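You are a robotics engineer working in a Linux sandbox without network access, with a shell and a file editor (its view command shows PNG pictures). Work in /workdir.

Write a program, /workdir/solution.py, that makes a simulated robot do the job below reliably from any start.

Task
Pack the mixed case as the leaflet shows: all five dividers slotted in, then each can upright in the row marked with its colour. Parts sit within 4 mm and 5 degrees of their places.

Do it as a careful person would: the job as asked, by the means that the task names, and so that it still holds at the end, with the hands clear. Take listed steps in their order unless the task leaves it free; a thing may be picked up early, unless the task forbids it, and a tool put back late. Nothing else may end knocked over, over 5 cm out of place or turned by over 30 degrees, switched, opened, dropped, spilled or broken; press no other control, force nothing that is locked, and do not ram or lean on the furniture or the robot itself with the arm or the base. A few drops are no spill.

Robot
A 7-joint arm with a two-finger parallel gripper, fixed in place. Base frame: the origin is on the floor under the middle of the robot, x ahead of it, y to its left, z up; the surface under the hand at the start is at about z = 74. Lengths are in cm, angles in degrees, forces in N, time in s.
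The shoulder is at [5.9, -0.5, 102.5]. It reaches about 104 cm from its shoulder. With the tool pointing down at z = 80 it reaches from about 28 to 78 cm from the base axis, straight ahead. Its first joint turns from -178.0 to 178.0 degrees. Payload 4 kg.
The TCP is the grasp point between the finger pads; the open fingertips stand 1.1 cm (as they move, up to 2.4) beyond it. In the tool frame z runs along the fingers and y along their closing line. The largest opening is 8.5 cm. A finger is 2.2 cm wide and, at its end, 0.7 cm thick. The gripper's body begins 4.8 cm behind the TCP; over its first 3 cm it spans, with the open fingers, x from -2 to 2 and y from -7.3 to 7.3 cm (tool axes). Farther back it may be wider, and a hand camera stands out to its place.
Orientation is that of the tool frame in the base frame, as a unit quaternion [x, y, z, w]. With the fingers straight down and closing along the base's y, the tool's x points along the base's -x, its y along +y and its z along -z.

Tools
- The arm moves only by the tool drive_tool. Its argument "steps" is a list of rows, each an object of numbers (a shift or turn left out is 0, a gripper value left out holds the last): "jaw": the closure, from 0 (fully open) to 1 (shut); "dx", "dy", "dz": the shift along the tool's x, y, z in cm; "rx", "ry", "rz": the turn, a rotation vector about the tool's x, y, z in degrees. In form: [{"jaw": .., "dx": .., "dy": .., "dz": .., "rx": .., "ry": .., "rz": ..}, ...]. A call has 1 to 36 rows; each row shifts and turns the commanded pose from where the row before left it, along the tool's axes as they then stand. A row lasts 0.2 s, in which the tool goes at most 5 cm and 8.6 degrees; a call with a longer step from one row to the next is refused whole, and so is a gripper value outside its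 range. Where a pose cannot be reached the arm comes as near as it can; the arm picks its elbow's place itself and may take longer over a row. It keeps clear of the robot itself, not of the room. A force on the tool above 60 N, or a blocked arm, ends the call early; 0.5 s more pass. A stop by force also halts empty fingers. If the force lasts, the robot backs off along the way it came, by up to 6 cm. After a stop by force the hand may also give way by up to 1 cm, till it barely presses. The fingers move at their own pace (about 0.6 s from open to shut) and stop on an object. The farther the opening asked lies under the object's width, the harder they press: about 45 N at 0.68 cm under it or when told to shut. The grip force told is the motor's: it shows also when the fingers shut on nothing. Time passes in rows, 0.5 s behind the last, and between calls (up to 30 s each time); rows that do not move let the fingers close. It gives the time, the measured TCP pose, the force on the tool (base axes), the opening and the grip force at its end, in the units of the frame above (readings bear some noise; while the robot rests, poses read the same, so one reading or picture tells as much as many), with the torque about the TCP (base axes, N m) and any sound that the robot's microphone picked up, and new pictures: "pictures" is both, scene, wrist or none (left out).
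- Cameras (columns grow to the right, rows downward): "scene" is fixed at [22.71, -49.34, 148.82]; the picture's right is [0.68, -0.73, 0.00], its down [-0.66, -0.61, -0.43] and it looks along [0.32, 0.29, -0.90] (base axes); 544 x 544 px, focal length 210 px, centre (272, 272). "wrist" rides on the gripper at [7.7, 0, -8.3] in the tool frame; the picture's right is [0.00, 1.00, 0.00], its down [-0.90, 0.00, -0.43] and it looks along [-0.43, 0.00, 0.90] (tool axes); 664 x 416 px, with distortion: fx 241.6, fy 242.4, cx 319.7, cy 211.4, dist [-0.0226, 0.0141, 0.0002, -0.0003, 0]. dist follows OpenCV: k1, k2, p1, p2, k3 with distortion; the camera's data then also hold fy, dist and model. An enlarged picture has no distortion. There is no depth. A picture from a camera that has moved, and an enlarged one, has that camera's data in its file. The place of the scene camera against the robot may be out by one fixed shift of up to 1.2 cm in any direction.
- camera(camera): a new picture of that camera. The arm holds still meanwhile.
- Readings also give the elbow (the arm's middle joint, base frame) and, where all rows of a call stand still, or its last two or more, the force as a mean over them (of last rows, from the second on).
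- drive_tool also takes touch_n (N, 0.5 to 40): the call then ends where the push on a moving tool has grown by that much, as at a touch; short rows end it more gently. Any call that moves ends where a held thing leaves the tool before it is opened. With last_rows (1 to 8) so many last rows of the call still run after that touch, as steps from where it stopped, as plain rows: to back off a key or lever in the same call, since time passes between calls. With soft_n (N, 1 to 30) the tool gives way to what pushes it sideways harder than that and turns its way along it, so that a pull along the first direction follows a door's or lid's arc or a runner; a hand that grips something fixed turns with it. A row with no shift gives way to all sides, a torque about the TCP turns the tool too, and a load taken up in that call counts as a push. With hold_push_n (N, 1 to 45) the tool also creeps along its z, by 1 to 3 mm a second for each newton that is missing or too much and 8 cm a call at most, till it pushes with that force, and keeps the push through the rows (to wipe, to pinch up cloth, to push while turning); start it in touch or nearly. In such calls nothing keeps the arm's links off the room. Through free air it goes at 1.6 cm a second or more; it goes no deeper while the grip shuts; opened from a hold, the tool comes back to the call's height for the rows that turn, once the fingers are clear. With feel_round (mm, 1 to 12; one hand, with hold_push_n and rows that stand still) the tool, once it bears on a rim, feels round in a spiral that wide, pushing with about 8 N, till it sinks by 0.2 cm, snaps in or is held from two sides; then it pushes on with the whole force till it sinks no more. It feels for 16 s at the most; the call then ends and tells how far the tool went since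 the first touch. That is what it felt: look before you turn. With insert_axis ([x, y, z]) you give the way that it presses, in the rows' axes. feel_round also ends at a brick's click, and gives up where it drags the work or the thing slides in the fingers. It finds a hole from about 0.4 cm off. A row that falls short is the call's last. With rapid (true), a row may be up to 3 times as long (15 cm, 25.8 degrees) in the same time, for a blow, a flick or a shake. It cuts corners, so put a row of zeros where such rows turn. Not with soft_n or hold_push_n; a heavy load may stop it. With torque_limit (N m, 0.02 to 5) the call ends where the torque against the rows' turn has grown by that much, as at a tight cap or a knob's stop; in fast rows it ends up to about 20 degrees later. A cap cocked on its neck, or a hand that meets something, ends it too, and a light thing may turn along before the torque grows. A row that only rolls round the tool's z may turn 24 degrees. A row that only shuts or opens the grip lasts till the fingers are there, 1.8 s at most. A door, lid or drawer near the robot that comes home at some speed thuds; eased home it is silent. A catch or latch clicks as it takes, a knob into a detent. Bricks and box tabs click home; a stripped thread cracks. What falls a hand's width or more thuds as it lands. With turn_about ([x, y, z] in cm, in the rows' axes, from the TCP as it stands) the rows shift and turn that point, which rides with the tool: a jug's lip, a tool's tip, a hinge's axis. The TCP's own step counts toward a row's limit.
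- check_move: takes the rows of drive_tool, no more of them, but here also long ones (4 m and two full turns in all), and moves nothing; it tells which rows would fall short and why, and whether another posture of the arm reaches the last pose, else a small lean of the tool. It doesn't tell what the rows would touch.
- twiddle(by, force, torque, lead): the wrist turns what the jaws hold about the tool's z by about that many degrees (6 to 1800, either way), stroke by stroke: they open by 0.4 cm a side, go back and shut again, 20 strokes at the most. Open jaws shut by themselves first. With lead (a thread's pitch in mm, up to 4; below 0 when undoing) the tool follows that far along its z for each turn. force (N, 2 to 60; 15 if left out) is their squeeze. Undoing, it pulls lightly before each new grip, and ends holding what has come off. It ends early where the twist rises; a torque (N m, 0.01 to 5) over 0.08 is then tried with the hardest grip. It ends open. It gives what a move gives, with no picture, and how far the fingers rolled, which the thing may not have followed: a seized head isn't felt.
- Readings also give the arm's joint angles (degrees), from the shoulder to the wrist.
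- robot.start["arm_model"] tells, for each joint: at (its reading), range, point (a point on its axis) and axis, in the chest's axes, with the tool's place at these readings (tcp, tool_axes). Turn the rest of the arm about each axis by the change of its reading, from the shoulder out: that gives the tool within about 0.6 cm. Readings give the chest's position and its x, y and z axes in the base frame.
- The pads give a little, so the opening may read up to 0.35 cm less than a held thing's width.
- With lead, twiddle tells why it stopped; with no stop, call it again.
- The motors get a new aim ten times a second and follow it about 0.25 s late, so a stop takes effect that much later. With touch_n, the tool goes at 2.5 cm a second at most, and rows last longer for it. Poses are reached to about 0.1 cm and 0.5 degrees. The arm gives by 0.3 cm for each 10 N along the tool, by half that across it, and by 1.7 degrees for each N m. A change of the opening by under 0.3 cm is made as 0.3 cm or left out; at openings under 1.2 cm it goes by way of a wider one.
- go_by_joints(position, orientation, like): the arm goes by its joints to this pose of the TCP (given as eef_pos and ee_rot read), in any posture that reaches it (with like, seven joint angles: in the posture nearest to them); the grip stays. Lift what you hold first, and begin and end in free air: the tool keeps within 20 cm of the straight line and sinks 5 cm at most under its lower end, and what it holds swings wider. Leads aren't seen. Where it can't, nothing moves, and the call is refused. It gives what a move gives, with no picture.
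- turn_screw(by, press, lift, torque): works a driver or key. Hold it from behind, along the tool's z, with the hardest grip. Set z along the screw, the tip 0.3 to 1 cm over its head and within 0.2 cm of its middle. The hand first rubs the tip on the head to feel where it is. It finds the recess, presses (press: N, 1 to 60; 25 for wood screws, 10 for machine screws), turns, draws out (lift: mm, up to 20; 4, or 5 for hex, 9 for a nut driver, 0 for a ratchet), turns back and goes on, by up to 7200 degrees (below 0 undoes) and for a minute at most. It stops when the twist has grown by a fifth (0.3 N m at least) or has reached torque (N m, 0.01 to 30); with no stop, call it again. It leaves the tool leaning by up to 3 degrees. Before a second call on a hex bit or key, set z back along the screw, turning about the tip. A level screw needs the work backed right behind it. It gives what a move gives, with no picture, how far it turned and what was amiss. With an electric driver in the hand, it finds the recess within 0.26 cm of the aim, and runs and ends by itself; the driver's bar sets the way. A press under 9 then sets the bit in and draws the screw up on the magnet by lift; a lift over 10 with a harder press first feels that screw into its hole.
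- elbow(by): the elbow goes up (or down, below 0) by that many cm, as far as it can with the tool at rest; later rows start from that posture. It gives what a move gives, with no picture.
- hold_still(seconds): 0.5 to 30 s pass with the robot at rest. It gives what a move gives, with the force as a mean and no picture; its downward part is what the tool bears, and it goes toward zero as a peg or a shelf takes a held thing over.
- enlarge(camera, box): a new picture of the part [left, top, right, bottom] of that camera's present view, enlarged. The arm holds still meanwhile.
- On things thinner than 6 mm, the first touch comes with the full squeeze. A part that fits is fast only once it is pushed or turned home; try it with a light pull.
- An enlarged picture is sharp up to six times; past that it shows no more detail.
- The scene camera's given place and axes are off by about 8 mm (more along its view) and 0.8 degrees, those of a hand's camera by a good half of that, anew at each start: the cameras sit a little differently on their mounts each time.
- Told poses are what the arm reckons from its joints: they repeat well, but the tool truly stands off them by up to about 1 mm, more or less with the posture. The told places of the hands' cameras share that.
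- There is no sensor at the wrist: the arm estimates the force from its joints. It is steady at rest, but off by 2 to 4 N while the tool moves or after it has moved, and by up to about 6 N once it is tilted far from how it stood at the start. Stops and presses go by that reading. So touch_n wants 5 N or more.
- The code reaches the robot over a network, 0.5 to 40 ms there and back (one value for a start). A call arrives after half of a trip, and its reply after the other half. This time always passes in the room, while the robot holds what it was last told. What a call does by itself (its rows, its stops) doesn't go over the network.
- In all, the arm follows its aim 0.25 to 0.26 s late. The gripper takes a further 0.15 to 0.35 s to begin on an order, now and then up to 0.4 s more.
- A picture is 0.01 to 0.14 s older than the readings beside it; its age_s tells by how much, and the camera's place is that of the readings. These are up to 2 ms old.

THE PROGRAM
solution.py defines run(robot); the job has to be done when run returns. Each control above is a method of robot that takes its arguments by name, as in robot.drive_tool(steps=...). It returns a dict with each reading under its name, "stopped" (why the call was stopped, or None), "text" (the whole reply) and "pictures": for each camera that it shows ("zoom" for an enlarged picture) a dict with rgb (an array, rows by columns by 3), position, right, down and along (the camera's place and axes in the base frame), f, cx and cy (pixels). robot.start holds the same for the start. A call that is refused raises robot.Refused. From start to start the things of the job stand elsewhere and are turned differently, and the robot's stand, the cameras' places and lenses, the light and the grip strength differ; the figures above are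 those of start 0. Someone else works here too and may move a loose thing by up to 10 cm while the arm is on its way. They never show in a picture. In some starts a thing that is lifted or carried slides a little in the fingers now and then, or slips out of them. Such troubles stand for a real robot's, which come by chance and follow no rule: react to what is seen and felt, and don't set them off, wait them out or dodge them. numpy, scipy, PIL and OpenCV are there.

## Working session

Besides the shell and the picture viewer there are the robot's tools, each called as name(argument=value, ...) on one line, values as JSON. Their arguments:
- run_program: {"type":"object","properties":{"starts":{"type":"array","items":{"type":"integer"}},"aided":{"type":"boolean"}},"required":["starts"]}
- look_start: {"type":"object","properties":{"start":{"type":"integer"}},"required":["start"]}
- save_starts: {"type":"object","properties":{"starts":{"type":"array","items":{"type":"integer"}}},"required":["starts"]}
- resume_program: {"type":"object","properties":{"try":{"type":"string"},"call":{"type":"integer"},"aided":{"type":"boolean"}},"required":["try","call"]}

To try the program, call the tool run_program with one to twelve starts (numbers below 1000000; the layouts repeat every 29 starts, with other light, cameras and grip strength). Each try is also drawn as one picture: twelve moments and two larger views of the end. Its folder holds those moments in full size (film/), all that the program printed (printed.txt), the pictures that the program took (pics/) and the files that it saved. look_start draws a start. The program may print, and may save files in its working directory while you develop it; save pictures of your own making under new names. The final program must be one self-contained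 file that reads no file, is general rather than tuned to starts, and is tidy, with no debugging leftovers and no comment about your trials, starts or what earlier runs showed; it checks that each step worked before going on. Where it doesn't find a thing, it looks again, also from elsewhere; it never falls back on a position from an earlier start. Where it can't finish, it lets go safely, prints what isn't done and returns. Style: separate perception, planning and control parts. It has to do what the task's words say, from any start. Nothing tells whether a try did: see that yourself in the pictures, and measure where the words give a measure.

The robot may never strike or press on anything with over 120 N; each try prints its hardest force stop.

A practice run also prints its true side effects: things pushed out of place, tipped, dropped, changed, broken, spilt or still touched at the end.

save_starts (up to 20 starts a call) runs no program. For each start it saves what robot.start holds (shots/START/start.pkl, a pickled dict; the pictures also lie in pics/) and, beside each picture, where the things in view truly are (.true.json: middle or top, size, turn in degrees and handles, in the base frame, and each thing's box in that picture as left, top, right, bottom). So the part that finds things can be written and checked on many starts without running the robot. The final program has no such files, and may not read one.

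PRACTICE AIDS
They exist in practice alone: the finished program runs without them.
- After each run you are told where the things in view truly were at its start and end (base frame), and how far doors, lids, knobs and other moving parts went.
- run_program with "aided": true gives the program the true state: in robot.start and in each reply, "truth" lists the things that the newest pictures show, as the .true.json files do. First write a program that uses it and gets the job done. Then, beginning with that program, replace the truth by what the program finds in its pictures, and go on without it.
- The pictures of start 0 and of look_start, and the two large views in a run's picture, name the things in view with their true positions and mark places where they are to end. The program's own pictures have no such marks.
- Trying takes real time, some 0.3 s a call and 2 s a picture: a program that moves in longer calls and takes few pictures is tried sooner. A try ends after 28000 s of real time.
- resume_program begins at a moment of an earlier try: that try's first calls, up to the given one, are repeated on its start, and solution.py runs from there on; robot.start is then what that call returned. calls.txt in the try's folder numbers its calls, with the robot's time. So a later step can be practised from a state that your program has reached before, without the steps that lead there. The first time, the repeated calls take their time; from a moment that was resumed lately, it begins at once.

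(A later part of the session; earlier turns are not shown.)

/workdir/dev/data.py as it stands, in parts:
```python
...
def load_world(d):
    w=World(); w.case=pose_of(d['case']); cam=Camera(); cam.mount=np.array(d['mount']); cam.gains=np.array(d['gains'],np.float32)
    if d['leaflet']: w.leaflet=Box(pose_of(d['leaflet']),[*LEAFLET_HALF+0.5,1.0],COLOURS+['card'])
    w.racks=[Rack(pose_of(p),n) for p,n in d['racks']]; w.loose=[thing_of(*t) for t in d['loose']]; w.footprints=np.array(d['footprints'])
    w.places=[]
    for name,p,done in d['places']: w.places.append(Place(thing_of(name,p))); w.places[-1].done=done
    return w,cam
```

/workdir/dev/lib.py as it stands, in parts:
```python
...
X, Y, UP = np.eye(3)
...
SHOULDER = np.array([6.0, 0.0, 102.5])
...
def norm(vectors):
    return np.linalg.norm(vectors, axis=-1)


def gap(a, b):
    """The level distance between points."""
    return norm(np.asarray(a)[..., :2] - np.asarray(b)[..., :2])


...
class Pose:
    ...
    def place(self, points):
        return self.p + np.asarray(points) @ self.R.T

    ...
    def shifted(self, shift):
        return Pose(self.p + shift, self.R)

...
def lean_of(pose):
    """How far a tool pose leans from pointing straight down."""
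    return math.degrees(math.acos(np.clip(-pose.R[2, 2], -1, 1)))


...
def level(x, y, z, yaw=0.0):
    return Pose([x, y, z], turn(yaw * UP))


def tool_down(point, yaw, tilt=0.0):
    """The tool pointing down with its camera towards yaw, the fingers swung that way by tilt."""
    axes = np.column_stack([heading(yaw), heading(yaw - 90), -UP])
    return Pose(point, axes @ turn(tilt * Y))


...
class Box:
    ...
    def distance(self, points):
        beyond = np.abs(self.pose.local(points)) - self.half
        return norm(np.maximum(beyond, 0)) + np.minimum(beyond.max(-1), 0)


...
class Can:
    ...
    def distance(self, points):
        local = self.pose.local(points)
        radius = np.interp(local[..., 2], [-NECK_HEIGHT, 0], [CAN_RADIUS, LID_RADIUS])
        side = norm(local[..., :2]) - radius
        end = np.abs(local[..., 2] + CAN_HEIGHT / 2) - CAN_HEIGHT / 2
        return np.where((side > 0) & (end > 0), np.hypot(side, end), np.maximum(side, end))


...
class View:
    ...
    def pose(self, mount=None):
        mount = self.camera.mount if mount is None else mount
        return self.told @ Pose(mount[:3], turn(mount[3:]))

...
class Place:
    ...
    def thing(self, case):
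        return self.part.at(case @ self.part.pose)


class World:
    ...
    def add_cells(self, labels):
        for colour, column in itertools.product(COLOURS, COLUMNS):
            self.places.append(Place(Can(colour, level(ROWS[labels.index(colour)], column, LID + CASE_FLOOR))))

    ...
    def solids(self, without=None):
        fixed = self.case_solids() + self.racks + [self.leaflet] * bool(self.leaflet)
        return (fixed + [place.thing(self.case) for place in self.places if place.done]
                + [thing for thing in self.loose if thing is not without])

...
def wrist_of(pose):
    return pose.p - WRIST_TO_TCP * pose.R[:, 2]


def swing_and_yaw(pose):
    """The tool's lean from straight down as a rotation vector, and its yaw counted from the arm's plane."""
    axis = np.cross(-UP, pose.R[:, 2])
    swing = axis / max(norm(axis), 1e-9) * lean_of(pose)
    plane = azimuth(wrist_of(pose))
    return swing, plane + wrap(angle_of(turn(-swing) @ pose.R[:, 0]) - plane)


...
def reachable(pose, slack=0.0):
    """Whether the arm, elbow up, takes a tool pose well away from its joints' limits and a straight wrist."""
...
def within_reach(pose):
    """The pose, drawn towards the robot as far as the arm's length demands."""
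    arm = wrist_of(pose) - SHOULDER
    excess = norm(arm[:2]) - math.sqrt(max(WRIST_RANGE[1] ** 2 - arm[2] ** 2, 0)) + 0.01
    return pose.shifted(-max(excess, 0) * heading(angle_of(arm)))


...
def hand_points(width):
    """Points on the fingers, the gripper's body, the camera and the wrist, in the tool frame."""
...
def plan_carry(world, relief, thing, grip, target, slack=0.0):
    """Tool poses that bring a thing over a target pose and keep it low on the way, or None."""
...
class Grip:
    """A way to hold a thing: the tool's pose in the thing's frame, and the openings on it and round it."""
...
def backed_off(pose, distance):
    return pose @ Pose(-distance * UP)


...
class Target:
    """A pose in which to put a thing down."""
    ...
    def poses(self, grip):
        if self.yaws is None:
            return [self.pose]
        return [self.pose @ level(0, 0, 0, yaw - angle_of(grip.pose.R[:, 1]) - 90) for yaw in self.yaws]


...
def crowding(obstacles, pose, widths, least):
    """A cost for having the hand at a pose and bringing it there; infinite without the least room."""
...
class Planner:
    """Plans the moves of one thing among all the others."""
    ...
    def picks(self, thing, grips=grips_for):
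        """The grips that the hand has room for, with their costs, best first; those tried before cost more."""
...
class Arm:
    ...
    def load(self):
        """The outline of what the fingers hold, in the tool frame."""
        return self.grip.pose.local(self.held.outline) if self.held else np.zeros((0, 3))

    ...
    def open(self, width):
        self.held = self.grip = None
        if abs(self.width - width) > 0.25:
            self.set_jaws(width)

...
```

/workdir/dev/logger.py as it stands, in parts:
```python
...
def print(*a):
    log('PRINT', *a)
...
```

run_program(starts=[68,69,70,71,72,73,74,75,76,77], aided=true)

```text
start 68: the program ran to its end; ended at 799 s after 389 calls; force stops 0; side effects: none; picture: runs/023_start68/film.png
truly, at the start (base frame, cm): can case middle [41.0, -2.3, 77.9], turned -89.0 degrees; long divider middle [48.5, 20.7, 78.3], turned -2.0 degrees; long divider middle [48.3, 17.3, 78.3], turned -2.0 degrees; short divider middle [42.1, -22.2, 78.3], turned -4.0 degrees; short divider middle [41.9, -25.6, 78.3], turned -4.0 degrees; short divider middle [41.6, -29.0, 78.3], turned -4.0 degrees; pale ale can middle [29.6, 46.9, 81.8], turned -10.0 degrees; pale ale can middle [47.0, 41.4, 81.8], turned -35.0 degrees; pale ale can middle [70.8, 38.7, 81.8], turned -92.0 degrees; lager can middle [28.6, 31.3, 81.8], turned -48.0 degrees; lager can middle [39.7, 29.3, 81.8], turned -107.0 degrees; lager can middle [60.7, 29.1, 81.8], turned -109.0 degrees; red ale can middle [29.5, -37.0, 81.8], turned 98.0 degrees; red ale can middle [41.1, -37.6, 81.8], turned -151.0 degrees; red ale can middle [58.9, -26.6, 81.8], turned 4.0 degrees; stout can middle [30.1, -52.4, 81.8], turned -79.0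 degrees
truly, at the end (base frame, cm): can case middle [40.9, -1.7, 77.9], turned -89.0 degrees; long divider middle [37.4, -1.8, 77.9], turned -89.0 degrees; long divider middle [44.5, -1.6, 77.9], turned -89.0 degrees; short divider middle [41.0, -1.7, 77.9], turned 2.0 degrees; short divider middle [41.1, -8.8, 77.9], turned 1.0 degrees; short divider middle [40.8, 5.5, 77.9], turned 1.0 degrees; pale ale can middle [33.3, 8.9, 82.2], turned -11.0 degrees; pale ale can middle [40.6, 9.1, 82.2], turned -33.0 degrees; pale ale can middle [47.9, 9.4, 82.2], turned -166.0 degrees; lager can middle [33.8, 1.7, 82.2], turned -46.0 degrees; lager can middle [40.9, 2.1, 82.2], turned -105.0 degrees; lager can middle [48.0, 2.1, 82.2], turned -106.0 degrees; red ale can middle [33.8, -5.5, 82.2], turned 99.0 degrees; red ale can middle [41.0, -5.4, 82.2], turned -149.0 degrees; red ale can middle [48.3, -5.0, 82.2], turned 5.0 degrees; stout can middle [33.9, -12.7, 82.2], turned -77.0 degrees

start 69: the program ran to its end; ended at 848 s after 398 calls; force stops 0; side effects: none; picture: runs/023_start69/film.png
truly, at the start (base frame, cm): can case middle [54.8, 0.0, 77.9], turned 0.0 degrees; long divider middle [57.4, 18.6, 78.3], turned -1.0 degrees; long divider middle [57.3, 15.2, 78.3], turned -1.0 degrees; short divider middle [51.6, -23.2, 78.3], turned -25.0 degrees; short divider middle [50.2, -26.3, 78.3], turned -25.0 degrees; short divider middle [48.8, -29.4, 78.3], turned -25.0 degrees; pale ale can middle [43.7, 44.7, 81.8], turned -87.0 degrees; pale ale can middle [54.9, 41.9, 81.8], turned -153.0 degrees; pale ale can middle [68.1, 44.0, 81.8], turned -80.0 degrees; lager can middle [39.7, 34.6, 81.8], turned -132.0 degrees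; lager can middle [50.6, 30.6, 81.8], turned -110.0 degrees; lager can middle [68.7, 29.0, 81.8], turned 131.0 degrees; red ale can middle [41.2, -40.9, 81.8], turned -149.0 degrees; red ale can middle [59.0, -43.1, 81.8], turned 26.0 degrees; red ale can middle [68.4, -22.4, 81.8], turned -116.0 degrees; stout can middle [38.7, -52.1, 81.8], turned -103.0 degrees
truly, at the end (base frame, cm): can case middle [54.6, -0.4, 77.9], turned 1.0 degrees; long divider middle [54.6, -4.0, 77.9], turned 0.0 degrees; long divider middle [54.6, 3.3, 77.9], turned 1.0 degrees; short divider middle [54.6, -0.4, 77.9], turned -89.0 degrees; short divider middle [61.7, -0.3, 77.9], turned -89.0 degrees; short divider middle [47.4, -0.5, 77.9], turned -89.0 degrees; pale ale can middle [43.8, -7.7, 82.2], turned -87.0 degrees; pale ale can middle [43.7, -0.5, 82.2], turned -152.0 degrees; pale ale can middle [43.6, 6.6, 82.2], turned -154.0 degrees; lager can middle [51.0, -7.5, 82.2], turned -132.0 degrees; lager can middle [50.8, -0.5, 82.2], turned -108.0 degrees; lager can middle [50.8, 6.7, 82.2], turned 132.0 degrees; red ale can middle [58.1, -7.4, 82.2], turned -149.0 degrees; red ale can middle [57.9, 6.8, 82.2], turned 27.0 degrees; red ale can middle [58.0, -0.1, 82.2], turned -116.0 degrees; stout can middle [65.4, -0.3, 82.2], turned -103.0 degrees

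start 70: the program ran to its end; ended at 780 s after 361 calls; force stops 0; side effects: none; picture: runs/023_start70/film.png
truly, at the start (base frame, cm): can case middle [46.0, -1.1, 77.9], turned 92.0 degrees; long divider middle [50.5, 21.9, 78.3], turned 0.0 degrees; long divider middle [50.5, 18.5, 78.3], turned 0.0 degrees; short divider middle [52.2, -22.6, 78.3], turned 2.0 degrees; short divider middle [52.4, -26.0, 78.3], turned 2.0 degrees; short divider middle [52.5, -29.4, 78.3], turned 2.0 degrees; pale ale can middle [48.8, 51.8, 81.8], turned 174.0 degrees; pale ale can middle [42.0, 42.3, 81.8], turned -16.0 degrees; pale ale can middle [61.4, 42.2, 81.8], turned 48.0 degrees; lager can middle [39.2, 31.9, 81.8], turned -122.0 degrees; lager can middle [51.8, 29.8, 81.8], turned -95.0 degrees; lager can middle [67.6, 27.5, 81.8], turned -85.0 degrees; red ale can middle [44.9, -37.3, 81.8], turned -88.0 degrees; red ale can middle [72.7, -33.7, 81.8], turned 124.0 degrees; red ale can middle [68.9, -9.5, 81.8], turned -30.0 degrees; stout can middle [38.3, -51.2, 81.8], turned 150.0 degrees
truly, at the end (base frame, cm): can case middle [46.0, -0.6, 77.9], turned 92.0 degrees; long divider middle [42.5, -0.8, 77.9], turned -88.0 degrees; long divider middle [49.7, -0.5, 77.9], turned -88.0 degrees; short divider middle [46.1, -0.6, 77.9], turned 2.0 degrees; short divider middle [46.3, -7.8, 77.9], turned 2.0 degrees; short divider middle [45.8, 6.6, 77.9], turned 2.0 degrees; pale ale can middle [46.4, -11.4, 82.2], turned 176.0 degrees; pale ale can middle [39.1, -11.7, 82.2], turned -15.0 degrees; pale ale can middle [53.6, -11.2, 82.2], turned 50.0 degrees; lager can middle [39.1, -4.3, 82.2], turned -120.0 degrees; lager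 can middle [46.1, -4.2, 82.2], turned -93.0 degrees; lager can middle [53.4, -3.8, 82.2], turned -114.0 degrees; red ale can middle [38.9, 2.9, 82.2], turned -86.0 degrees; red ale can middle [53.1, 3.4, 82.2], turned 111.0 degrees; red ale can middle [45.9, 3.1, 82.2], turned -28.0 degrees; stout can middle [38.6, 10.0, 82.2], turned 152.0 degrees

start 71: the program ran to its end; ended at 877 s after 420 calls; force stops 0; side effects: none; picture: runs/023_start71/film.png
truly, at the start (base frame, cm): can case middle [52.9, -11.2, 77.9], turned -179.0 degrees; long divider middle [53.5, 11.8, 78.3], turned -5.0 degrees; long divider middle [53.2, 8.4, 78.3], turned -5.0 degrees; short divider middle [52.4, -32.5, 78.3], turned -2.0 degrees; short divider middle [52.3, -35.9, 78.3], turned -2.0 degrees; short divider middle [52.2, -39.3, 78.3], turned -2.0 degrees; pale ale can middle [38.8, 42.3, 81.8], turned -70.0 degrees; pale ale can middle [75.9, 22.1, 81.8], turned 95.0 degrees; pale ale can middle [59.5, 38.0, 81.8], turned 98.0 degrees; lager can middle [39.1, 19.2, 81.8], turned 102.0 degrees; lager can middle [48.2, 22.6, 81.8], turned -95.0 degrees; lager can middle [62.4, 21.6, 81.8], turned -100.0 degrees; red ale can middle [41.4, -48.2, 81.8], turned -97.0 degrees; red ale can middle [69.6, -30.3, 81.8], turned 107.0 degrees; red ale can middle [33.8, -35.9, 81.8], turned -70.0 degrees; stout can middle [42.0, -59.4, 81.8], turned 166.0 degrees
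truly, at the end (base frame, cm): can case middle [52.6, -11.2, 77.9], turned -179.0 degrees; long divider middle [52.5, -7.6, 77.9], turned 1.0 degrees; long divider middle [52.6, -14.9, 77.9], turned 1.0 degrees; short divider middle [52.5, -11.3, 77.9], turned -89.0 degrees; short divider middle [45.3, -11.4, 77.9], turned -89.0 degrees; short divider middle [59.7, -11.1, 77.9], turned -89.0 degrees; pale ale can middle [63.3, -3.8, 82.2], turned -129.0 degrees; pale ale can middle [63.4, -18.1, 82.2], turned 96.0 degrees; pale ale can middle [63.4, -10.9, 82.2], turned 25.0 degrees; lager can middle [55.8, -3.8, 82.2], turned 103.0 degrees; lager can middle [56.2, -11.0, 82.2], turned -124.0 degrees; lager can middle [56.1, -18.5, 82.2], turned -129.0 degrees; red ale can middle [48.8, -11.4, 82.2], turned -91.0 degrees; red ale can middle [49.0, -18.4, 82.2], turned 123.0 degrees; red ale can middle [48.6, -4.0, 82.2], turned -68.0 degrees; stout can middle [41.7, -11.5, 82.2], turned 167.0 degrees

start 72: the program ran to its end; ended at 781 s after 378 calls; force stops 0; side effects: none; picture: runs/023_start72/film.png
truly, at the start (base frame, cm): can case middle [39.6, -16.5, 77.9], turned -97.0 degrees; long divider middle [45.4, 8.1, 78.3], turned -3.0 degrees; long divider middle [45.2, 4.7, 78.3], turned -3.0 degrees; short divider middle [41.6, -37.0, 78.3], turned 2.0 degrees; short divider middle [41.7, -40.4, 78.3], turned 2.0 degrees; short divider middle [41.8, -43.8, 78.3], turned 2.0 degrees; pale ale can middle [28.9, 31.5, 81.8], turned 157.0 degrees; pale ale can middle [39.5, 27.2, 81.8], turned -50.0 degrees; pale ale can middle [59.2, 16.9, 81.8], turned 7.0 degrees; lager can middle [28.8, 15.3, 81.8], turned -126.0 degrees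; lager can middle [40.0, 16.0, 81.8], turned -92.0 degrees; lager can middle [58.6, -12.1, 81.8], turned 109.0 degrees; red ale can middle [29.2, -52.6, 81.8], turned 156.0 degrees; red ale can middle [44.1, -54.6, 81.8], turned -120.0 degrees; red ale can middle [59.1, -23.8, 81.8], turned -49.0 degrees; stout can middle [28.3, -75.6, 81.8], turned -99.0 degrees
truly, at the end (base frame, cm): can case middle [39.5, -16.1, 77.9], turned -97.0 degrees; long divider middle [35.8, -15.6, 77.9], turned 83.0 degrees; long divider middle [43.0, -16.5, 77.9], turned 83.0 degrees; short divider middle [39.5, -16.0, 77.9], turned -7.0 degrees; short divider middle [38.6, -23.1, 77.9], turned -7.0 degrees; short divider middle [40.4, -8.9, 77.9], turned -7.0 degrees; pale ale can middle [33.6, -4.4, 82.2], turned 150.0 degrees; pale ale can middle [40.7, -5.2, 82.2], turned -57.0 degrees; pale ale can middle [47.7, -6.1, 82.2], turned -15.0 degrees; lager can middle [32.7, -11.5, 82.2], turned -134.0 degrees; lager can middle [39.8, -12.5, 82.2], turned -99.0 degrees; lager can middle [47.0, -13.3, 82.2], turned 102.0 degrees; red ale can middle [31.8, -18.6, 82.2], turned 149.0 degrees; red ale can middle [46.1, -20.4, 82.2], turned -127.0 degrees; red ale can middle [38.9, -19.6, 82.2], turned -56.0 degrees; stout can middle [31.0, -25.7, 82.2], turned -61.0 degrees

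start 73: the program ran to its end; ended at 771 s after 371 calls; force stops 0; side effects: none; picture: runs/023_start73/film.png
truly, at the start (base frame, cm): can case middle [49.1, -12.4, 77.9], turned -178.0 degrees; long divider middle [42.7, 7.7, 78.3], turned 3.0 degrees; long divider middle [42.9, 4.3, 78.3], turned 3.0 degrees; short divider middle [45.9, -30.9, 78.3], turned -6.0 degrees; short divider middle [45.6, -34.3, 78.3], turned -6.0 degrees; short divider middle [45.2, -37.7, 78.3], turned -6.0 degrees; pale ale can middle [38.7, 34.4, 81.8], turned 134.0 degrees; pale ale can middle [53.2, 31.5, 81.8], turned 50.0 degrees; pale ale can middle [61.5, 20.4, 81.8], turned 142.0 degrees; lager can middle [34.5, 19.9, 81.8], turned -130.0 degrees; lager can middle [48.6, 19.7, 81.8], turned -118.0 degrees; lager can middle [65.1, 6.3, 81.8], turned 8.0 degrees; red ale can middle [30.1, -46.8, 81.8], turned 112.0 degrees; red ale can middle [42.1, -50.4, 81.8], turned 148.0 degrees; red ale can middle [64.5, -41.2, 81.8], turned 24.0 degrees; stout can middle [42.8, -69.4, 81.8], turned 30.0 degrees
truly, at the end (base frame, cm): can case middle [49.6, -12.3, 77.9], turned -178.0 degrees; long divider middle [49.5, -8.7, 77.9], turned 2.0 degrees; long divider middle [49.8, -16.0, 77.9], turned 2.0 degrees; short divider middle [49.7, -12.3, 77.9], turned -88.0 degrees; short divider middle [42.5, -12.6, 77.9], turned -88.0 degrees; short divider middle [56.9, -12.1, 77.9], turned -88.0 degrees; pale ale can middle [60.3, -4.8, 82.2], turned 91.0 degrees; pale ale can middle [60.5, -11.8, 82.2], turned 22.0 degrees; pale ale can middle [60.7, -19.2, 82.2], turned 113.0 degrees; lager can middle [53.2, -4.9, 82.2], turned -128.0 degrees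; lager can middle [53.3, -12.3, 82.2], turned -146.0 degrees; lager can middle [53.5, -19.6, 82.2], turned 10.0 degrees; red ale can middle [45.9, -5.2, 82.2], turned 114.0 degrees; red ale can middle [46.1, -12.6, 82.2], turned 150.0 degrees; red ale can middle [46.4, -19.8, 82.2], turned 56.0 degrees; stout can middle [38.8, -5.4, 82.2], turned 33.0 degrees

start 74: the program ran to its end; ended at 954 s after 447 calls; force stops 0; side effects: none; picture: runs/023_start74/film.png
truly, at the start (base frame, cm): can case middle [35.0, -12.1, 77.9], turned -87.0 degrees; long divider middle [38.4, 11.7, 78.3], turned 0.0 degrees; long divider middle [38.4, 8.3, 78.3], turned 0.0 degrees; short divider middle [44.9, -33.0, 78.3], turned 2.0 degrees; short divider middle [45.0, -36.4, 78.3], turned 2.0 degrees; short divider middle [45.1, -39.8, 78.3], turned 2.0 degrees; pale ale can middle [40.0, 41.1, 81.8], turned -153.0 degrees; pale ale can middle [39.2, 29.4, 81.8], turned 104.0 degrees; pale ale can middle [57.1, 31.1, 81.8], turned 81.0 degrees; lager can middle [29.8, 19.8, 81.8], turned -85.0 degrees; lager can middle [58.2, -7.6, 81.8], turned 23.0 degrees; lager can middle [52.9, 19.5, 81.8], turned -109.0 degrees; red ale can middle [27.9, -48.3, 81.8], turned -58.0 degrees; red ale can middle [28.5, -66.6, 81.8], turned -92.0 degrees; red ale can middle [54.4, -69.6, 81.8], turned 166.0 degrees; stout can middle [39.4, -49.3, 81.8], turned 29.0 degrees
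truly, at the end (base frame, cm): can case middle [34.9, -12.5, 77.9], turned -87.0 degrees; long divider middle [31.3, -12.7, 77.9], turned -87.0 degrees; long divider middle [38.5, -12.4, 77.9], turned -87.0 degrees; short divider middle [34.9, -12.6, 77.9], turned 3.0 degrees; short divider middle [35.3, -19.8, 77.9], turned 3.0 degrees; short divider middle [34.5, -5.4, 77.9], turned 3.0 degrees; pale ale can middle [34.3, -1.9, 82.2], turned -150.0 degrees; pale ale can middle [39.2, 29.4, 81.8], turned 104.0 degrees; pale ale can middle [41.5, -1.4, 82.2], turned 26.0 degrees; lager can middle [27.5, -9.4, 82.2], turned -82.0 degrees; lager can middle [41.7, -8.8, 82.2], turned 26.0 degrees; lager can middle [34.8, -9.0, 82.2], turned -136.0 degrees; red ale can middle [35.0, -16.3, 82.2], turned -55.0 degrees; red ale can middle [42.4, -15.7, 82.2], turned -29.0 degrees; red ale can middle [27.8, -16.5, 82.2], turned 170.0 degrees; stout can middle [35.5, -23.3, 82.2], turned 38.0 degrees

start 75: the program ran to its end; ended at 772 s after 364 calls; force stops 0; side effects: none; picture: runs/023_start75/film.png
truly, at the start (base frame, cm): can case middle [41.1, -6.7, 77.9], turned -94.0 degrees; long divider middle [40.5, 16.9, 78.3], turned 0.0 degrees; long divider middle [40.5, 13.5, 78.3], turned 0.0 degrees; short divider middle [37.9, -28.5, 78.3], turned 2.0 degrees; short divider middle [38.0, -31.9, 78.3], turned 2.0 degrees; short divider middle [38.1, -35.3, 78.3], turned 2.0 degrees; pale ale can middle [26.3, 48.9, 81.8], turned 63.0 degrees; pale ale can middle [42.9, 37.0, 81.8], turned -10.0 degrees; pale ale can middle [55.6, 47.0, 81.8], turned 56.0 degrees; lager can middle [28.9, 32.7, 81.8], turned -65.0 degrees; lager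 can middle [45.7, 24.7, 81.8], turned -122.0 degrees; lager can middle [58.2, 26.6, 81.8], turned 29.0 degrees; red ale can middle [33.3, -45.6, 81.8], turned -79.0 degrees; red ale can middle [58.4, -44.3, 81.8], turned 7.0 degrees; red ale can middle [47.6, -44.4, 81.8], turned -128.0 degrees; stout can middle [40.0, -60.0, 81.8], turned 56.0 degrees
truly, at the end (base frame, cm): can case middle [41.1, -7.4, 77.9], turned -94.0 degrees; long divider middle [37.5, -7.2, 77.9], turned 86.0 degrees; long divider middle [44.7, -7.6, 77.9], turned 86.0 degrees; short divider middle [41.0, -7.4, 77.9], turned -4.0 degrees; short divider middle [40.6, -14.6, 77.9], turned -4.0 degrees; short divider middle [41.6, -0.2, 77.9], turned -3.0 degrees; pale ale can middle [41.9, 3.4, 82.2], turned 59.0 degrees; pale ale can middle [34.6, 3.7, 82.2], turned -14.0 degrees; pale ale can middle [49.0, 3.0, 82.2], turned 52.0 degrees; lager can middle [34.2, -3.3, 82.2], turned -69.0 degrees; lager can middle [41.2, -3.7, 82.2], turned -126.0 degrees; lager can middle [48.5, -4.3, 82.2], turned 26.0 degrees; red ale can middle [33.7, -10.6, 82.2], turned -83.0 degrees; red ale can middle [48.0, -11.5, 82.2], turned 3.0 degrees; red ale can middle [40.9, -10.9, 82.2], turned -131.0 degrees; stout can middle [47.6, -18.6, 82.2], turned 52.0 degrees

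start 76: the program ran to its end; ended at 725 s after 362 calls; force stops 0; side effects: none; picture: runs/023_start76/film.png
truly, at the start (base frame, cm): can case middle [49.5, -2.0, 77.9], turned -90.0 degrees; long divider middle [51.9, 20.9, 78.3], turned 0.0 degrees; long divider middle [51.9, 17.5, 78.3], turned 0.0 degrees; short divider middle [48.0, -22.2, 78.3], turned -3.0 degrees; short divider middle [47.8, -25.6, 78.3], turned -3.0 degrees; short divider middle [47.7, -29.0, 78.3], turned -3.0 degrees; pale ale can middle [39.0, 38.7, 81.8], turned 80.0 degrees; pale ale can middle [65.6, 39.1, 81.8], turned 160.0 degrees; pale ale can middle [66.2, 27.5, 81.8], turned -102.0 degrees; lager can middle [49.5, 44.7, 81.8], turned 158.0 degrees; lager can middle [53.4, 31.4, 81.8], turned -143.0 degrees; lager can middle [69.9, -0.6, 81.8], turned -149.0 degrees; red ale can middle [40.1, -38.3, 81.8], turned -95.0 degrees; red ale can middle [55.7, -41.3, 81.8], turned -159.0 degrees; red ale can middle [65.9, -10.7, 81.8], turned -89.0 degrees; stout can middle [43.4, -50.9, 81.8], turned 165.0 degrees
truly, at the end (base frame, cm): can case middle [49.4, -1.5, 77.9], turned -90.0 degrees; long divider middle [45.8, -1.5, 77.9], turned -89.0 degrees; long divider middle [53.0, -1.5, 77.9], turned 91.0 degrees; short divider middle [49.4, -1.5, 77.9], turned 0.0 degrees; short divider middle [49.5, -8.7, 77.9], turned 0.0 degrees; short divider middle [49.4, 5.7, 77.9], turned 0.0 degrees; pale ale can middle [42.1, 9.2, 82.2], turned 81.0 degrees; pale ale can middle [56.3, 9.4, 82.2], turned 131.0 degrees; pale ale can middle [49.2, 9.2, 82.2], turned -101.0 degrees; lager can middle [49.4, 2.2, 82.2], turned 159.0 degrees; lager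 can middle [42.1, 2.0, 82.2], turned -143.0 degrees; lager can middle [56.7, 2.1, 82.2], turned -134.0 degrees; red ale can middle [42.1, -5.1, 82.2], turned -94.0 degrees; red ale can middle [56.8, -4.9, 82.2], turned -159.0 degrees; red ale can middle [49.4, -5.1, 82.2], turned -73.0 degrees; stout can middle [49.4, -12.1, 82.2], turned 166.0 degrees

start 77: the program ran to its end; ended at 813 s after 385 calls; force stops 0; side effects: none; picture: runs/023_start77/film.png
truly, at the start (base frame, cm): can case middle [39.9, -6.2, 77.9], turned -92.0 degrees; long divider middle [40.5, 16.9, 78.3], turned 0.0 degrees; long divider middle [40.5, 13.5, 78.3], turned 0.0 degrees; short divider middle [43.7, -27.0, 78.3], turned 3.0 degrees; short divider middle [43.8, -30.4, 78.3], turned 3.0 degrees; short divider middle [44.0, -33.8, 78.3], turned 3.0 degrees; pale ale can middle [29.5, 44.6, 81.8], turned 100.0 degrees; pale ale can middle [40.2, 39.6, 81.8], turned 158.0 degrees; pale ale can middle [54.5, 39.9, 81.8], turned 72.0 degrees; lager can middle [28.3, 27.3, 81.8], turned 43.0 degrees; lager can middle [45.6, 23.5, 81.8], turned -89.0 degrees; lager can middle [60.2, 27.1, 81.8], turned 157.0 degrees; red ale can middle [30.7, -41.0, 81.8], turned 4.0 degrees; red ale can middle [59.1, -52.2, 81.8], turned -26.0 degrees; red ale can middle [59.9, -41.8, 81.8], turned 13.0 degrees; stout can middle [36.9, -53.0, 81.8], turned -73.0 degrees
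truly, at the end (base frame, cm): can case middle [39.9, -5.7, 77.9], turned -92.0 degrees; long divider middle [36.2, -5.6, 77.9], turned 88.0 degrees; long divider middle [43.5, -5.8, 77.9], turned 88.0 degrees; short divider middle [39.9, -5.7, 77.9], turned -2.0 degrees; short divider middle [39.6, -12.9, 77.9], turned -2.0 degrees; short divider middle [40.1, 1.5, 77.9], turned -2.0 degrees; pale ale can middle [33.2, 5.5, 82.2], turned 98.0 degrees; pale ale can middle [40.3, 5.2, 82.2], turned 156.0 degrees; pale ale can middle [47.3, 4.9, 82.2], turned 70.0 degrees; lager can middle [32.7, -1.8, 82.2], turned 41.0 degrees; lager can middle [39.9, -1.9, 82.2], turned -62.0 degrees; lager can middle [47.3, -2.3, 82.2], turned 155.0 degrees; red ale can middle [32.4, -9.2, 82.2], turned -2.0 degrees; red ale can middle [47.0, -9.4, 82.2], turned 62.0 degrees; red ale can middle [39.5, -9.3, 82.2], turned 11.0 degrees; stout can middle [46.6, -16.5, 82.2], turned -75.0 degrees
```

```bash
cd /workdir/dev; python3 rep.py 023 2>&1 | cut -c1-220 | tail -40; cat ../runs/023_start74/printed.txt | tail; grep -n -E "survey|search|examine|FILL|RIGHT|Looking|labels" ../runs/023_start74/log.txt | cut -c1-260
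```

```text
  case err mean [-0.11 -0.05] sd [0.06 0.04] max 0.24
   353 PRINT Looking again: the black can slipped out of the fingers.
   398 PRINT The case is packed.
== 023_start70 361 END 780.5 cpu 46 pics 75
  seat -0.03 0.04 -0.02 0.0 -0.01 0.02 0.0 -0.01 0.02 -0.03 0.01 0.0 -0.01 0.02 0.01 -0.0 0.02
  case err mean [0.08 0.15] sd [0.02 0.04] max 0.26
   361 PRINT The case is packed.
== 023_start71 420 END 877.1 cpu 61 pics 101
  seat -0.02 -0.07 2.62 0.02 0.36 0.01 0.01 0.0 0.02 -0.02 -0.01 0.04 0.18 -0.0 0.03 -0.0 0.02
  case err mean [-0.15 -0.03] sd [0.04 0.02] max 0.25
   175 PRINT Looking again: the orange can slipped out of the fingers.
   242 PRINT Looking again: the blue can slipped out of the fingers.
   420 PRINT The case is packed.
== 023_start72 378 END 780.9 cpu 54 pics 77
  seat -0.0 -0.01 -0.02 0.0 -0.0 -0.02 0.02 0.01 0.0 0.01 -0.02 0.0 -0.02 -0.03 0.04 0.0 -0.02 0.01 -0.02
  case err mean [-0.12  0.12] sd [0.02 0.05] max 0.26
   378 PRINT The case is packed.
== 023_start73 371 END 771.0 cpu 50 pics 77
  seat 0.0 -0.02 -0.02 0.01 -0.02 -0.02 0.0 0.01 -0.01 -0.02 0.0 -0.02 0.01 0.0 -0.01 0.0 0.02 0.03 -0.03
  case err mean [0.19 0.01] sd [0.05 0.05] max 0.28
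   371 PRINT The case is packed.
== 023_start74 447 END 953.6 cpu 107 pics 104
  seat 0.3 0.0 0.01 0.54 -0.02 -0.01 -0.01 -0.02 -0.01 0.01 0.0 0.02 -0.02 -0.02 -0.02 0.18 0.94 -0.03 -0.01
  case err mean [-0.04 -0.15] sd [0.02 0.03] max 0.23
   158 PRINT Looking again: the orange can slipped out of the fingers.
   420 PRINT Looking again: no part that is left can be moved.
   447 PRINT Not packed: orange can.
== 023_start75 364 END 771.8 cpu 54 pics 76
  seat 0.0 -0.03 -0.02 0.0 0.03 0.0 -0.01 -0.0 0.01 0.01 0.01 0.0 0.0 0.01 0.02 -0.01 0.01 0.02
  case err mean [ 0.05 -0.14] sd [0.02 0.02] max 0.18
   364 PRINT The case is packed.
== 023_start76 362 END 724.8 cpu 48 pics 76
  seat 0.0 -0.01 -0.01 -0.02 -0.01 0.04 0.01 -0.02 0.04 0.0 0.0 0.01 -0.01 0.04 0.0 -0.01 0.02 0.02
  case err mean [-0.04  0.03] sd [0.04 0.06] max 0.17
   362 PRINT The case is packed.
== 023_start77 385 END 812.6 cpu 55 pics 88
  seat -0.02 -0.02 -0.02 -0.02 0.05 0.01 -0.02 -0.01 0.0 -0.0 -0.01 -0.01 -0.0 0.17 0.01 0.23 0.0
  case err mean [-0.01  0.16] sd [0.02 0.04] max 0.26
   224 PRINT Looking again: the blue can slipped out of the fingers.
   385 PRINT The case is packed.
45: 26 survey [ 34.94 -12.16] 92.93 [-0.47 -0.73  0.2  -0.15  0.04 -0.34] [ 77.88 -10.72  86.86] [0, 0, 0, 0, 0] strays [] missing []
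46: 26 FILL long divider [ 0.  -3.6]
69: 51 FILL long divider [0.  3.6]
92: 75 FILL short divider [0. 0.]
115:100 FILL short divider [-7.2  0. ]
138:125 FILL short divider [7.2 0. ]
162:151 labels ['black', 'red', 'blue', 'orange'] 1
163:151 FILL orange can [10.8 -7.2]
172:158 PRINT Looking again: the orange can slipped out of the fingers.
188:185 survey [ 34.87 -12.66] 93.15 [-0.47 -0.73  0.2  -0.15  0.04 -0.34] [ 77.88 -10.72  86.86] [1, 1, 1, 1, 1, 0, 0, 0, 0, 0, 0, 0, 0, 0, 0, 0, 0] strays [] missing []
189:185 FILL orange can [10.8 -7.2]
208:202 FILL orange can [10.8  0. ]
229:222 FILL orange can [10.8  7.2]
230:222 FILL blue can [ 3.6 -7.2]
248:238 FILL orange can [10.8  7.2]
249:238 FILL blue can [3.6 0. ]
268:255 FILL orange can [10.8  7.2]
269:255 FILL blue can [3.6 7.2]
286:270 FILL orange can [10.8  7.2]
287:270 FILL red can [-3.6 -7.2]
305:287 FILL orange can [10.8  7.2]
306:287 FILL red can [-3.6  0. ]
325:304 FILL orange can [10.8  7.2]
326:304 FILL red can [-3.6  7.2]
340:316 FILL orange can [10.8  7.2]
341:316 FILL red can [-3.6  7.2]
360:335 FILL orange can [10.8  7.2]
361:335 FILL black can [-10.8  -7.2]
380:352 FILL orange can [10.8  7.2]
381:352 FILL black can [-10.8   0. ]
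401:370 FILL orange can [10.8  7.2]
402:370 FILL black can [-10.8   7.2]
419:384 RIGHT black can [ 53.77 -60.12  81.85]
425:393  examine black can 0.56 [ 53.71 -59.95  81.85] yaw 0 tilt 0 4
426:393 FILL orange can [10.8  7.2]
427:393 FILL black can [-10.8   7.2]
440:404 FILL orange can [10.8  7.2]
441:404 FILL black can [-10.8   7.2]
458:420 FILL orange can [10.8  7.2]
459:420 PRINT Looking again: no part that is left can be moved.
475:446 survey [ 34.86 -12.7 ] 93.1 [-0.47 -0.73  0.2  -0.15  0.04 -0.34] [ 77.88 -10.72  86.86] [1, 1, 1, 1, 1, 1, 1, 0, 1, 1, 1, 1, 1, 1, 1, 1, 1] strays [] missing []
476:446 FILL orange can [10.8  7.2]
```

```bash
cd /workdir/dev; sed -n '163,232p' ../runs/023_start74/log.txt | grep -v "   at" | cut -c1-260; grep -n -E "pick" ../runs/023_start74/log.txt | tail -8 | cut -c1-260; grep -h "pick carry orange\|pick orange" ../runs/*_start16/log.txt ../runs/*_start45/log.txt | cut -c1-250; cat t15.py | head -50
```

```text
151 FILL orange can [10.8 -7.2]
151  pick carry orange can [56.97 31.15 89.7 ] grip [-0.  -0.  -3.1] 6.6 8.5 False 0.0 tool (array([ 0., -0.,  0.]), -105.00000000000001) -> [41.48 -1.46 90.1 ] [0. 0. 1.] (array([ 0., -0.,  0.]), -131.88010742876253)
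153   measure [ 0.05 -0.1   0.  ] 0.95
156    grip 6.55
158    alarm 0.0
158 PRINT Looking again: the orange can slipped out of the fingers.
175   case [ 34.84 -12.66] 93.08 found [ 92. 207.] of [114. 369.] lids 0
185   case [ 34.87 -12.66] 93.15 found [269. 710.] of [297. 930.] lids 0
185 survey [ 34.87 -12.66] 93.15 [-0.47 -0.73  0.2  -0.15  0.04 -0.34] [ 77.88 -10.72  86.86] [1, 1, 1, 1, 1, 0, 0, 0, 0, 0, 0, 0, 0, 0, 0, 0, 0] strays [] missing []
185 FILL orange can [10.8 -7.2]
185  pick carry orange can [57.62 30.78 89.7 ] grip [-0.  -0.  -3.1] 6.6 8.5 False 0.0 tool (array([ 0., -0.,  0.]), -75.00000000000003) -> [41.46 -1.48 90.1 ] [0. 0. 1.] (array([ 0., -0.,  0.]), -131.8521832881548)
187   measure [0.02 0.   0.  ] 0.98
190    grip 6.55
193   case in place 0.37
196  SEAT -0.01
202   case [ 34.9  -12.67] 93.12 found [ 30. 102.] of [ 40. 114.] lids 0
202   lid [-0.1  -0.02  0.  ] 0.88
202 FILL orange can [10.8  0. ]
202  pick carry orange can [39.97 41.03 89.7 ] grip [-0.  -0.  -3.1] 6.6 8.5 False 0.0 tool (array([ 0., -0.,  0.]), -45.00000000000002) -> [34.31 -1.88 90.1 ] [0. 0. 1.] (array([ 0., -0.,  0.]), -41.87517358193374)
205   measure [0.   0.02 0.  ] 0.95
208    grip 6.6
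211   case in place 0.29
214  SEAT -0.01
218    untwist [-137.5, -6.6, -124.9, 119.9, -6.4, 56.4, -26.0]
222   case [ 34.86 -12.67] 93.15 found [ 40. 113.] of [ 40. 114.] lids 1
222   lid [-0.08 -0.25  0.  ] 0.94
222 FILL orange can [10.8  7.2]
222 FILL blue can [ 3.6 -7.2]
222  pick carry blue can [58.07 -7.77 89.7 ] grip [-0.  -0.  -3.1] 6.6 8.5 False 0.0 tool (array([ 0., -0.,  0.]), -45.00000000000001) -> [41.85 -8.68 90.1 ] [0. 0. 1.] (array([ 0., -0.,  0.]), -41.85352045391689)
307:287  pick carry red can [ 27.8 -48.4  89.7] grip [-0.  -0.  -3.1] 6.6 8.5 False 0.0 tool (array([ 0., -0.,  0.]), 45.000000000000014) -> [ 35.05 -16.25  90.1 ] [0. 0. 1.] (array([ 0., -0.,  0.]), 48.17540610740873)
327:304  pick carry red can [ 54.27 -69.52  89.7 ] grip [-0.  -0.  -3.1] 6.6 8.5 False 1.8 tool (array([-34.77,  -9.32,   0.  ]), -75.00000000000004) -> [ 40.08 -61.85  89.7 ] [0. 0. 1.] (array([-31.18,  18.  ,   0.  ]), -120.00000000000003)
342:316  pick carry red can [ 40.08 -61.85  89.7 ] grip [-0.  -0.  -3.1] 6.6 8.5 False 0.6 tool (array([ -0., -12.,   0.]), -2.842170943040401e-14) -> [ 27.86 -16.67  90.1 ] [0. 0. 1.] (array([ 8.94, -8.01,  0.  ]), 48.13460011040278)
362:335  pick carry black can [ 58.02 -48.1   89.7 ] grip [-0.  -0.  -3.1] 6.6 8.5 False 0.6 tool (array([  3.11, -11.59,   0.  ]), 15.0) -> [ 42.65 -23.02  90.1 ] [0. 0. 1.] (array([ 8.94, -8.  ,  0.  ]), 48.16422976735715)
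382:352  pick carry black can [ 39.3 -49.3  89.7] grip [-0.  -0.  -3.1] 6.6 8.5 False 0.0 tool (array([ 0., -0.,  0.]), 45.000000000000014) -> [ 35.46 -23.44  90.1 ] [0. 0. 1.] (array([ 0., -0.,  0.]), 48.14456948603158)
403:370  pick carry black can [ 53.82 -60.02  89.7 ] grip [-0.  -0.  -3.1] 6.6 8.5 False 1.2 tool (array([-24.,   0.,   0.]), -90.00000000000003) -> [ 53.58 -52.85  89.7 ] [0. 0. 1.] (array([-24.,   0.,   0.]), -90.00000000000003)
428:393  pick carry black can [ 53.71 -59.95  89.7 ] grip [-0.  -0.  -3.1] 6.6 8.5 False 1.2 tool (array([-20.78, -12.  ,   0.  ]), -59.99999999999999) -> [ 53.56 -52.85  89.7 ] [0. 0. 1.] (array([-20.78, -12.  ,   0.  ]), -60.00000000000001)
442:404  pick carry black can [ 53.56 -52.85  89.7 ] grip [-0.  -0.  -3.1] 6.6 8.5 False 0.6 tool (array([ -0., -12.,   0.]), -2.842170943040401e-14) -> [ 28.26 -23.83  90.1 ] [0. 0. 1.] (array([ 8.94, -8.  ,  0.  ]), 48.16396773321314)
"""Offline planner test: fallen parts in worlds from recorded surveys."""
from t24 import *
def world_from(run,ndone=0):
    w=first_world('/workdir/runs/'+run)
    for pl in w.places[:ndone]:
        pl.done=True; w.loose.remove([t for t in w.loose if t.name==pl.part.name][0])
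    return w
def say(m):
    g=m.grip; t=g.on(m.thing); e=m.pose@g.pose
    return m.way+' w%.1f op%.1f gr%d ra%d L%d>%d %s up%s rk%d'%(g.width,g.opening,g.grazing,angle_between(g.raising,Pose()),lean_of(t),lean_of(e),m.thing.at(m.pose).middle.round(),m.pose.R[2].round(1),m.target.rack is not None)
def chain(w,thing,label):
    out=[]; t0=time.time()
    for k in range(5):
        if thing not in w.strays(): out.append('OK'); break
        m=Planner(w,thing).recovery()
        if not m: out.append('NONE'); break
        out.append(say(m)); w.loose.remove(thing); thing=thing.at(m.pose); thing=settled(thing,w.case,w.racks); w.loose.append(thing)
    print(label,'%.1fs'%(time.time()-t0),*out,sep=' | ',flush=True); w.loose.remove(thing)
def trial(w,thing,label):
    old=[t for t in w.loose if t.name==thing.name][0]; w.loose.remove(old); w.loose.append(thing)
    chain(w,thing,label); w.loose.append(old)
def free_pose(w,thing,rng,z,R,near=None):
    ob=Obstacles(w.solids())
    G=w.table_area(1.0).points(TABLE).reshape(-1,3); G=G[w.table_margin(G)>0,:2]
    if near is not None: G=G[gap(G,near)<22]
    for _ in range(3000):
        p=G[rng.integers(len(G))]; A=turn(rng.uniform(0,360)*UP)@R
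        t=thing.at(Pose(np.r_[p,z]-A@thing.pose.local(thing.middle),A))
        P=t.pose.place(t.outline)
        if min(s.distance(P).min() for s in ob.solids)>0.1 and not over_case(w.case,t.middle): return t
if __name__=='__main__':
  rng=np.random.default_rng(int(sys.argv[1]))
  for run in sys.argv[2:]:
    for k in range(3):
        w=world_from(run,5+4*k); c=[t for t in w.loose if isinstance(t,Can)][-1]
        t=free_pose(w,Can(c.colour,Pose()),rng,TABLE+3.3,turn(90*Y)); trial(w,t,'can %s yaw %d'%(t.middle.round(),angle_of(t.pose.R[:,2])))
    for kind,n in (('long',0),('long',1),('short',2),('short',4)):
        w=world_from(run,n)
        t=free_pose(w,Divider(kind,Pose()),rng,TABLE+0.15,turn(rng.choice([-90,90])*X),w.case.p)
        if t: trial(w,t,'flat %s %s'%(kind,t.middle.round()))
```

```bash
cd /workdir/dev; cat > t59.py <<'EOF'
from t15 import *
D=load('023_start74'); d=[d for d in D if d.get('note')=='survey'][1]
w,cam=load_world(d)
if len(w.places)==5: w.add_cells(['black','red','blue','orange'])
for k in (5,6):
    w.places[k].done=True
w.loose=[t for t in w.loose if not(t.name=='orange can' and gap(t.middle,[39.2,29.4])>2)]
can=[t for t in w.loose if t.name=='orange can'][0]; pl=w.places[7]; pose=pl.thing(w.case).pose; print(pose.p)
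P=Planner(w,can); picks=P.picks(can); print(len(picks), collections.Counter(round(lean_of(g.pose)) for c,g in picks))
T=Target(pose,yaws=range(45,360,90))
for tilt in (0,12,24,36,46,-12,-22):
    g=Grip(tool_down(-3.1*UP,0,tilt),6.6,8.5,7.6,0)
    for p in T.poses(g):
        goal=p@g.pose; arm=wrist_of(goal)-SHOULDER
        print(tilt,round(swing_and_yaw(goal)[1]),'len %.1f r %.1f'%(norm(arm),norm(arm[:2])),[reachable(q) for q in (goal,goal.shifted(3*UP),within_reach(backed_off(goal,9)))],round(crowding(P.obstacles,goal,(7.6,6.6),0.3),2), 'carry', plan_carry(w,P.relief,can,Grip(tool_down(-3.1*UP,60,tilt),6.6,8.5,7.6,0),p@level(0,0,0,-60)) is not None)
EOF
python3 t59.py; grep -h -A1 "FILL orange can \[10.8  7.2\]" ../runs/*_start16/log.txt ../runs/*_start45/log.txt | cut -c1-250; ls ../runs | grep -E "start(16|45)$"
```

```text
[27.08 -2.27 90.1 ]
106 Counter({12: 36, 0: 19, 22: 19, 24: 12, 36: 11, 46: 9})
0 138 len 26.2 r 21.2 [False, np.False_, np.False_] inf carry False
0 -132 len 26.2 r 21.2 [False, np.True_, np.True_] inf carry True
0 -42 len 26.2 r 21.2 [False, np.True_, np.True_] inf carry True
0 48 len 26.2 r 21.2 [False, np.True_, np.True_] inf carry True
12 138 len 30.5 r 26.7 [np.False_, np.False_, np.False_] inf carry False
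12 -132 len 29.5 r 25.5 [np.False_, np.False_, np.False_] inf carry False
12 -42 len 22.1 r 16.4 [False, False, False] inf carry False
12 48 len 23.5 r 18.2 [False, False, False] inf carry True
24 138 len 34.7 r 32.3 [np.False_, np.False_, np.False_] inf carry False
24 -132 len 32.9 r 30.3 [np.False_, np.False_, np.False_] inf carry False
24 -42 len 18.4 r 13.2 [False, False, False] inf carry False
24 48 len 21.4 r 17.2 [False, False, False] inf carry False
36 138 len 38.7 r 37.5 [np.False_, np.False_, np.False_] inf carry False
36 -132 len 36.4 r 35.1 [np.False_, np.False_, np.False_] inf carry False
36 -42 len 15.7 r 12.4 [False, False, False] inf carry False
36 48 len 20.5 r 18.2 [False, False, False] inf carry False
46 138 len 41.8 r 41.4 [np.False_, np.False_, np.False_] inf carry False
46 -132 len 39.1 r 38.7 [np.False_, np.False_, np.False_] inf carry False
46 -42 len 14.7 r 13.4 [False, False, False] inf carry False
46 48 len 20.7 r 19.9 [False, False, False] inf carry False
-12 138 len 22.1 r 16.4 [False, False, False] inf carry False
-12 -132 len 23.5 r 18.2 [False, False, False] inf carry True
-12 -42 len 30.5 r 26.7 [np.True_, np.True_, np.True_] inf carry True
-12 48 len 29.5 r 25.5 [np.True_, np.True_, np.True_] inf carry True
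-22 138 len 18.9 r 13.6 [False, False, False] inf carry False
-22 -132 len 21.7 r 17.2 [False, False, False] inf carry False
-22 -42 len 34.0 r 31.4 [np.True_, np.True_, np.True_] inf carry True
-22 48 len 32.3 r 29.5 [np.True_, np.True_, np.True_] inf carry True
008_start16
021_start45
```

```bash
cd /workdir/dev; cat >> t59.py <<'EOF'
print('---')
for tilt in (-6,-12,-22):
  g=Grip(tool_down(-3.1*UP,0,tilt),6.6,8.5,7.6,0)
  for p in T.poses(g)[2:]:
    goal=p@g.pose
    for dist,width in ((0,7.6),(0,6.6),(2.5,7.6),(5,7.6),(9,7.6)):
        pts=backed_off(goal,dist).place(hand_points(width))
        k=np.argmin([s.distance(pts).min() for s in P.solids]); s=P.solids[k]; j=s.distance(pts).argmin()
        print(tilt,round(swing_and_yaw(goal)[1]),dist,width,round(s.distance(pts).min(),2),type(s).__name__,s.pose.p.round(1),hand_points(width)[j].round(1))
EOF
python3 t59.py | sed -n '/---/,$p'; python3 - <<'EOF'
import pickle,glob
d=pickle.load(open(sorted(glob.glob('/workdir/shots/*/start.pkl'))[0],'rb'))
for j in d['arm_model']['joints'] if 'joints' in d['arm_model'] else [d['arm_model']]: print(j)
EOF
```

```text
---
-6 -42 0 7.6 0.52 Can [34.3 -1.9 90.1] [ 1.1 -5.2 -1.7]
-6 -42 0 6.6 0.51 Can [34.3 -1.9 90.1] [ 1.4 -5.9 -2.4]
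-6 -42 2.5 7.6 0.53 Can [34.3 -1.9 90.1] [ 1.1 -5.2  0.7]
-6 -42 5 7.6 1.03 Can [34.3 -1.9 90.1] [ 1.1 -4.5  1.4]
-6 -42 9 7.6 4.34 Can [34.3 -1.9 90.1] [ 1.1 -4.5  1.4]
-6 48 0 7.6 0.52 Can [34.3 -1.9 90.1] [ 1.1  5.2 -1.7]
-6 48 0 6.6 0.51 Can [34.3 -1.9 90.1] [ 1.4  5.9 -2.4]
-6 48 2.5 7.6 0.53 Can [34.3 -1.9 90.1] [1.1 5.2 0.7]
-6 48 5 7.6 1.03 Can [34.3 -1.9 90.1] [1.1 4.5 1.4]
-6 48 9 7.6 4.34 Can [34.3 -1.9 90.1] [1.1 4.5 1.4]
-12 -42 0 7.6 0.35 Can [34.3 -1.9 90.1] [ 1.5 -3.8 -2.9]
-12 -42 0 6.6 0.22 Can [34.3 -1.9 90.1] [ 1.4 -5.9 -2.4]
-12 -42 2.5 7.6 0.35 Can [34.3 -1.9 90.1] [ 1.1 -5.2  0.7]
-12 -42 5 7.6 0.65 Can [34.3 -1.9 90.1] [ 1.1 -4.5  1.4]
-12 -42 9 7.6 4.07 Can [34.3 -1.9 90.1] [ 1.1 -4.5  1.4]
-12 48 0 7.6 0.35 Can [34.3 -1.9 90.1] [ 1.5  3.8 -2.9]
-12 48 0 6.6 0.22 Can [34.3 -1.9 90.1] [ 1.4  5.9 -2.4]
-12 48 2.5 7.6 0.35 Can [34.3 -1.9 90.1] [1.1 5.2 0.7]
-12 48 5 7.6 0.65 Can [34.3 -1.9 90.1] [1.1 4.5 1.4]
-12 48 9 7.6 4.07 Can [34.3 -1.9 90.1] [1.1 4.5 1.4]
-22 -42 0 7.6 -0.18 Can [34.3 -1.9 90.1] [ 1.5 -3.8 -2.9]
-22 -42 0 6.6 -0.23 Can [34.3 -1.9 90.1] [ 1.4 -5.9 -2.4]
-22 -42 2.5 7.6 -0.05 Can [34.3 -1.9 90.1] [ 1.1 -5.2 -1.1]
-22 -42 5 7.6 0.02 Can [34.3 -1.9 90.1] [ 1.1 -4.5  1.4]
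-22 -42 9 7.6 3.5 Can [34.3 -1.9 90.1] [ 1.1 -3.8  1.4]
-22 48 0 7.6 -0.18 Can [34.3 -1.9 90.1] [ 1.5  3.8 -2.9]
-22 48 0 6.6 -0.23 Can [34.3 -1.9 90.1] [ 1.4  5.9 -2.4]
-22 48 2.5 7.6 -0.05 Can [34.3 -1.9 90.1] [ 1.1  5.2 -1.1]
-22 48 5 7.6 0.02 Can [34.3 -1.9 90.1] [1.1 4.5 1.4]
-22 48 9 7.6 3.5 Can [34.3 -1.9 90.1] [1.1 3.8 1.4]
{'at': [-15.84, 20.51, -52.9, 85.04, 16.34, 82.43, 142.68], 'range': [[-175.0, 175.0], [-126.0, 126.0], [-175.0, 175.0], [2.0, 145.0], [-175.0, 175.0], [-117.0, 117.0], [-175.0, 175.0]], 'point': [[6.0, 0.0, -12.84], [5.85, -0.52, 0.0], [12.77, -3.14, 19.7], [19.51, -4.66, 39.59], [35.57, 8.4, 37.06], [43.9, 14.79, 35.69], [43.92, 14.84, 18.95]], 'axis': [[0.0, 0.0, 1.0], [0.273, 0.962, 0.0], [-0.3371, 0.0957, -0.9366], [-0.5539, 0.7843, 0.2794], [-0.7876, -0.6024, 0.1295], [-0.6074, 0.7944, 0.0006], [-0.0015, -0.0018, 1.0]], 'slides': [False, False, False, False, False, False, False], 'tcp': [43.94, 14.87, 4.74], 'tool_axes': [[-1.0, -0.0014, -0.0015], [-0.0014, 1.0, 0.0018], [0.0015, 0.0018, -1.0]]}
```

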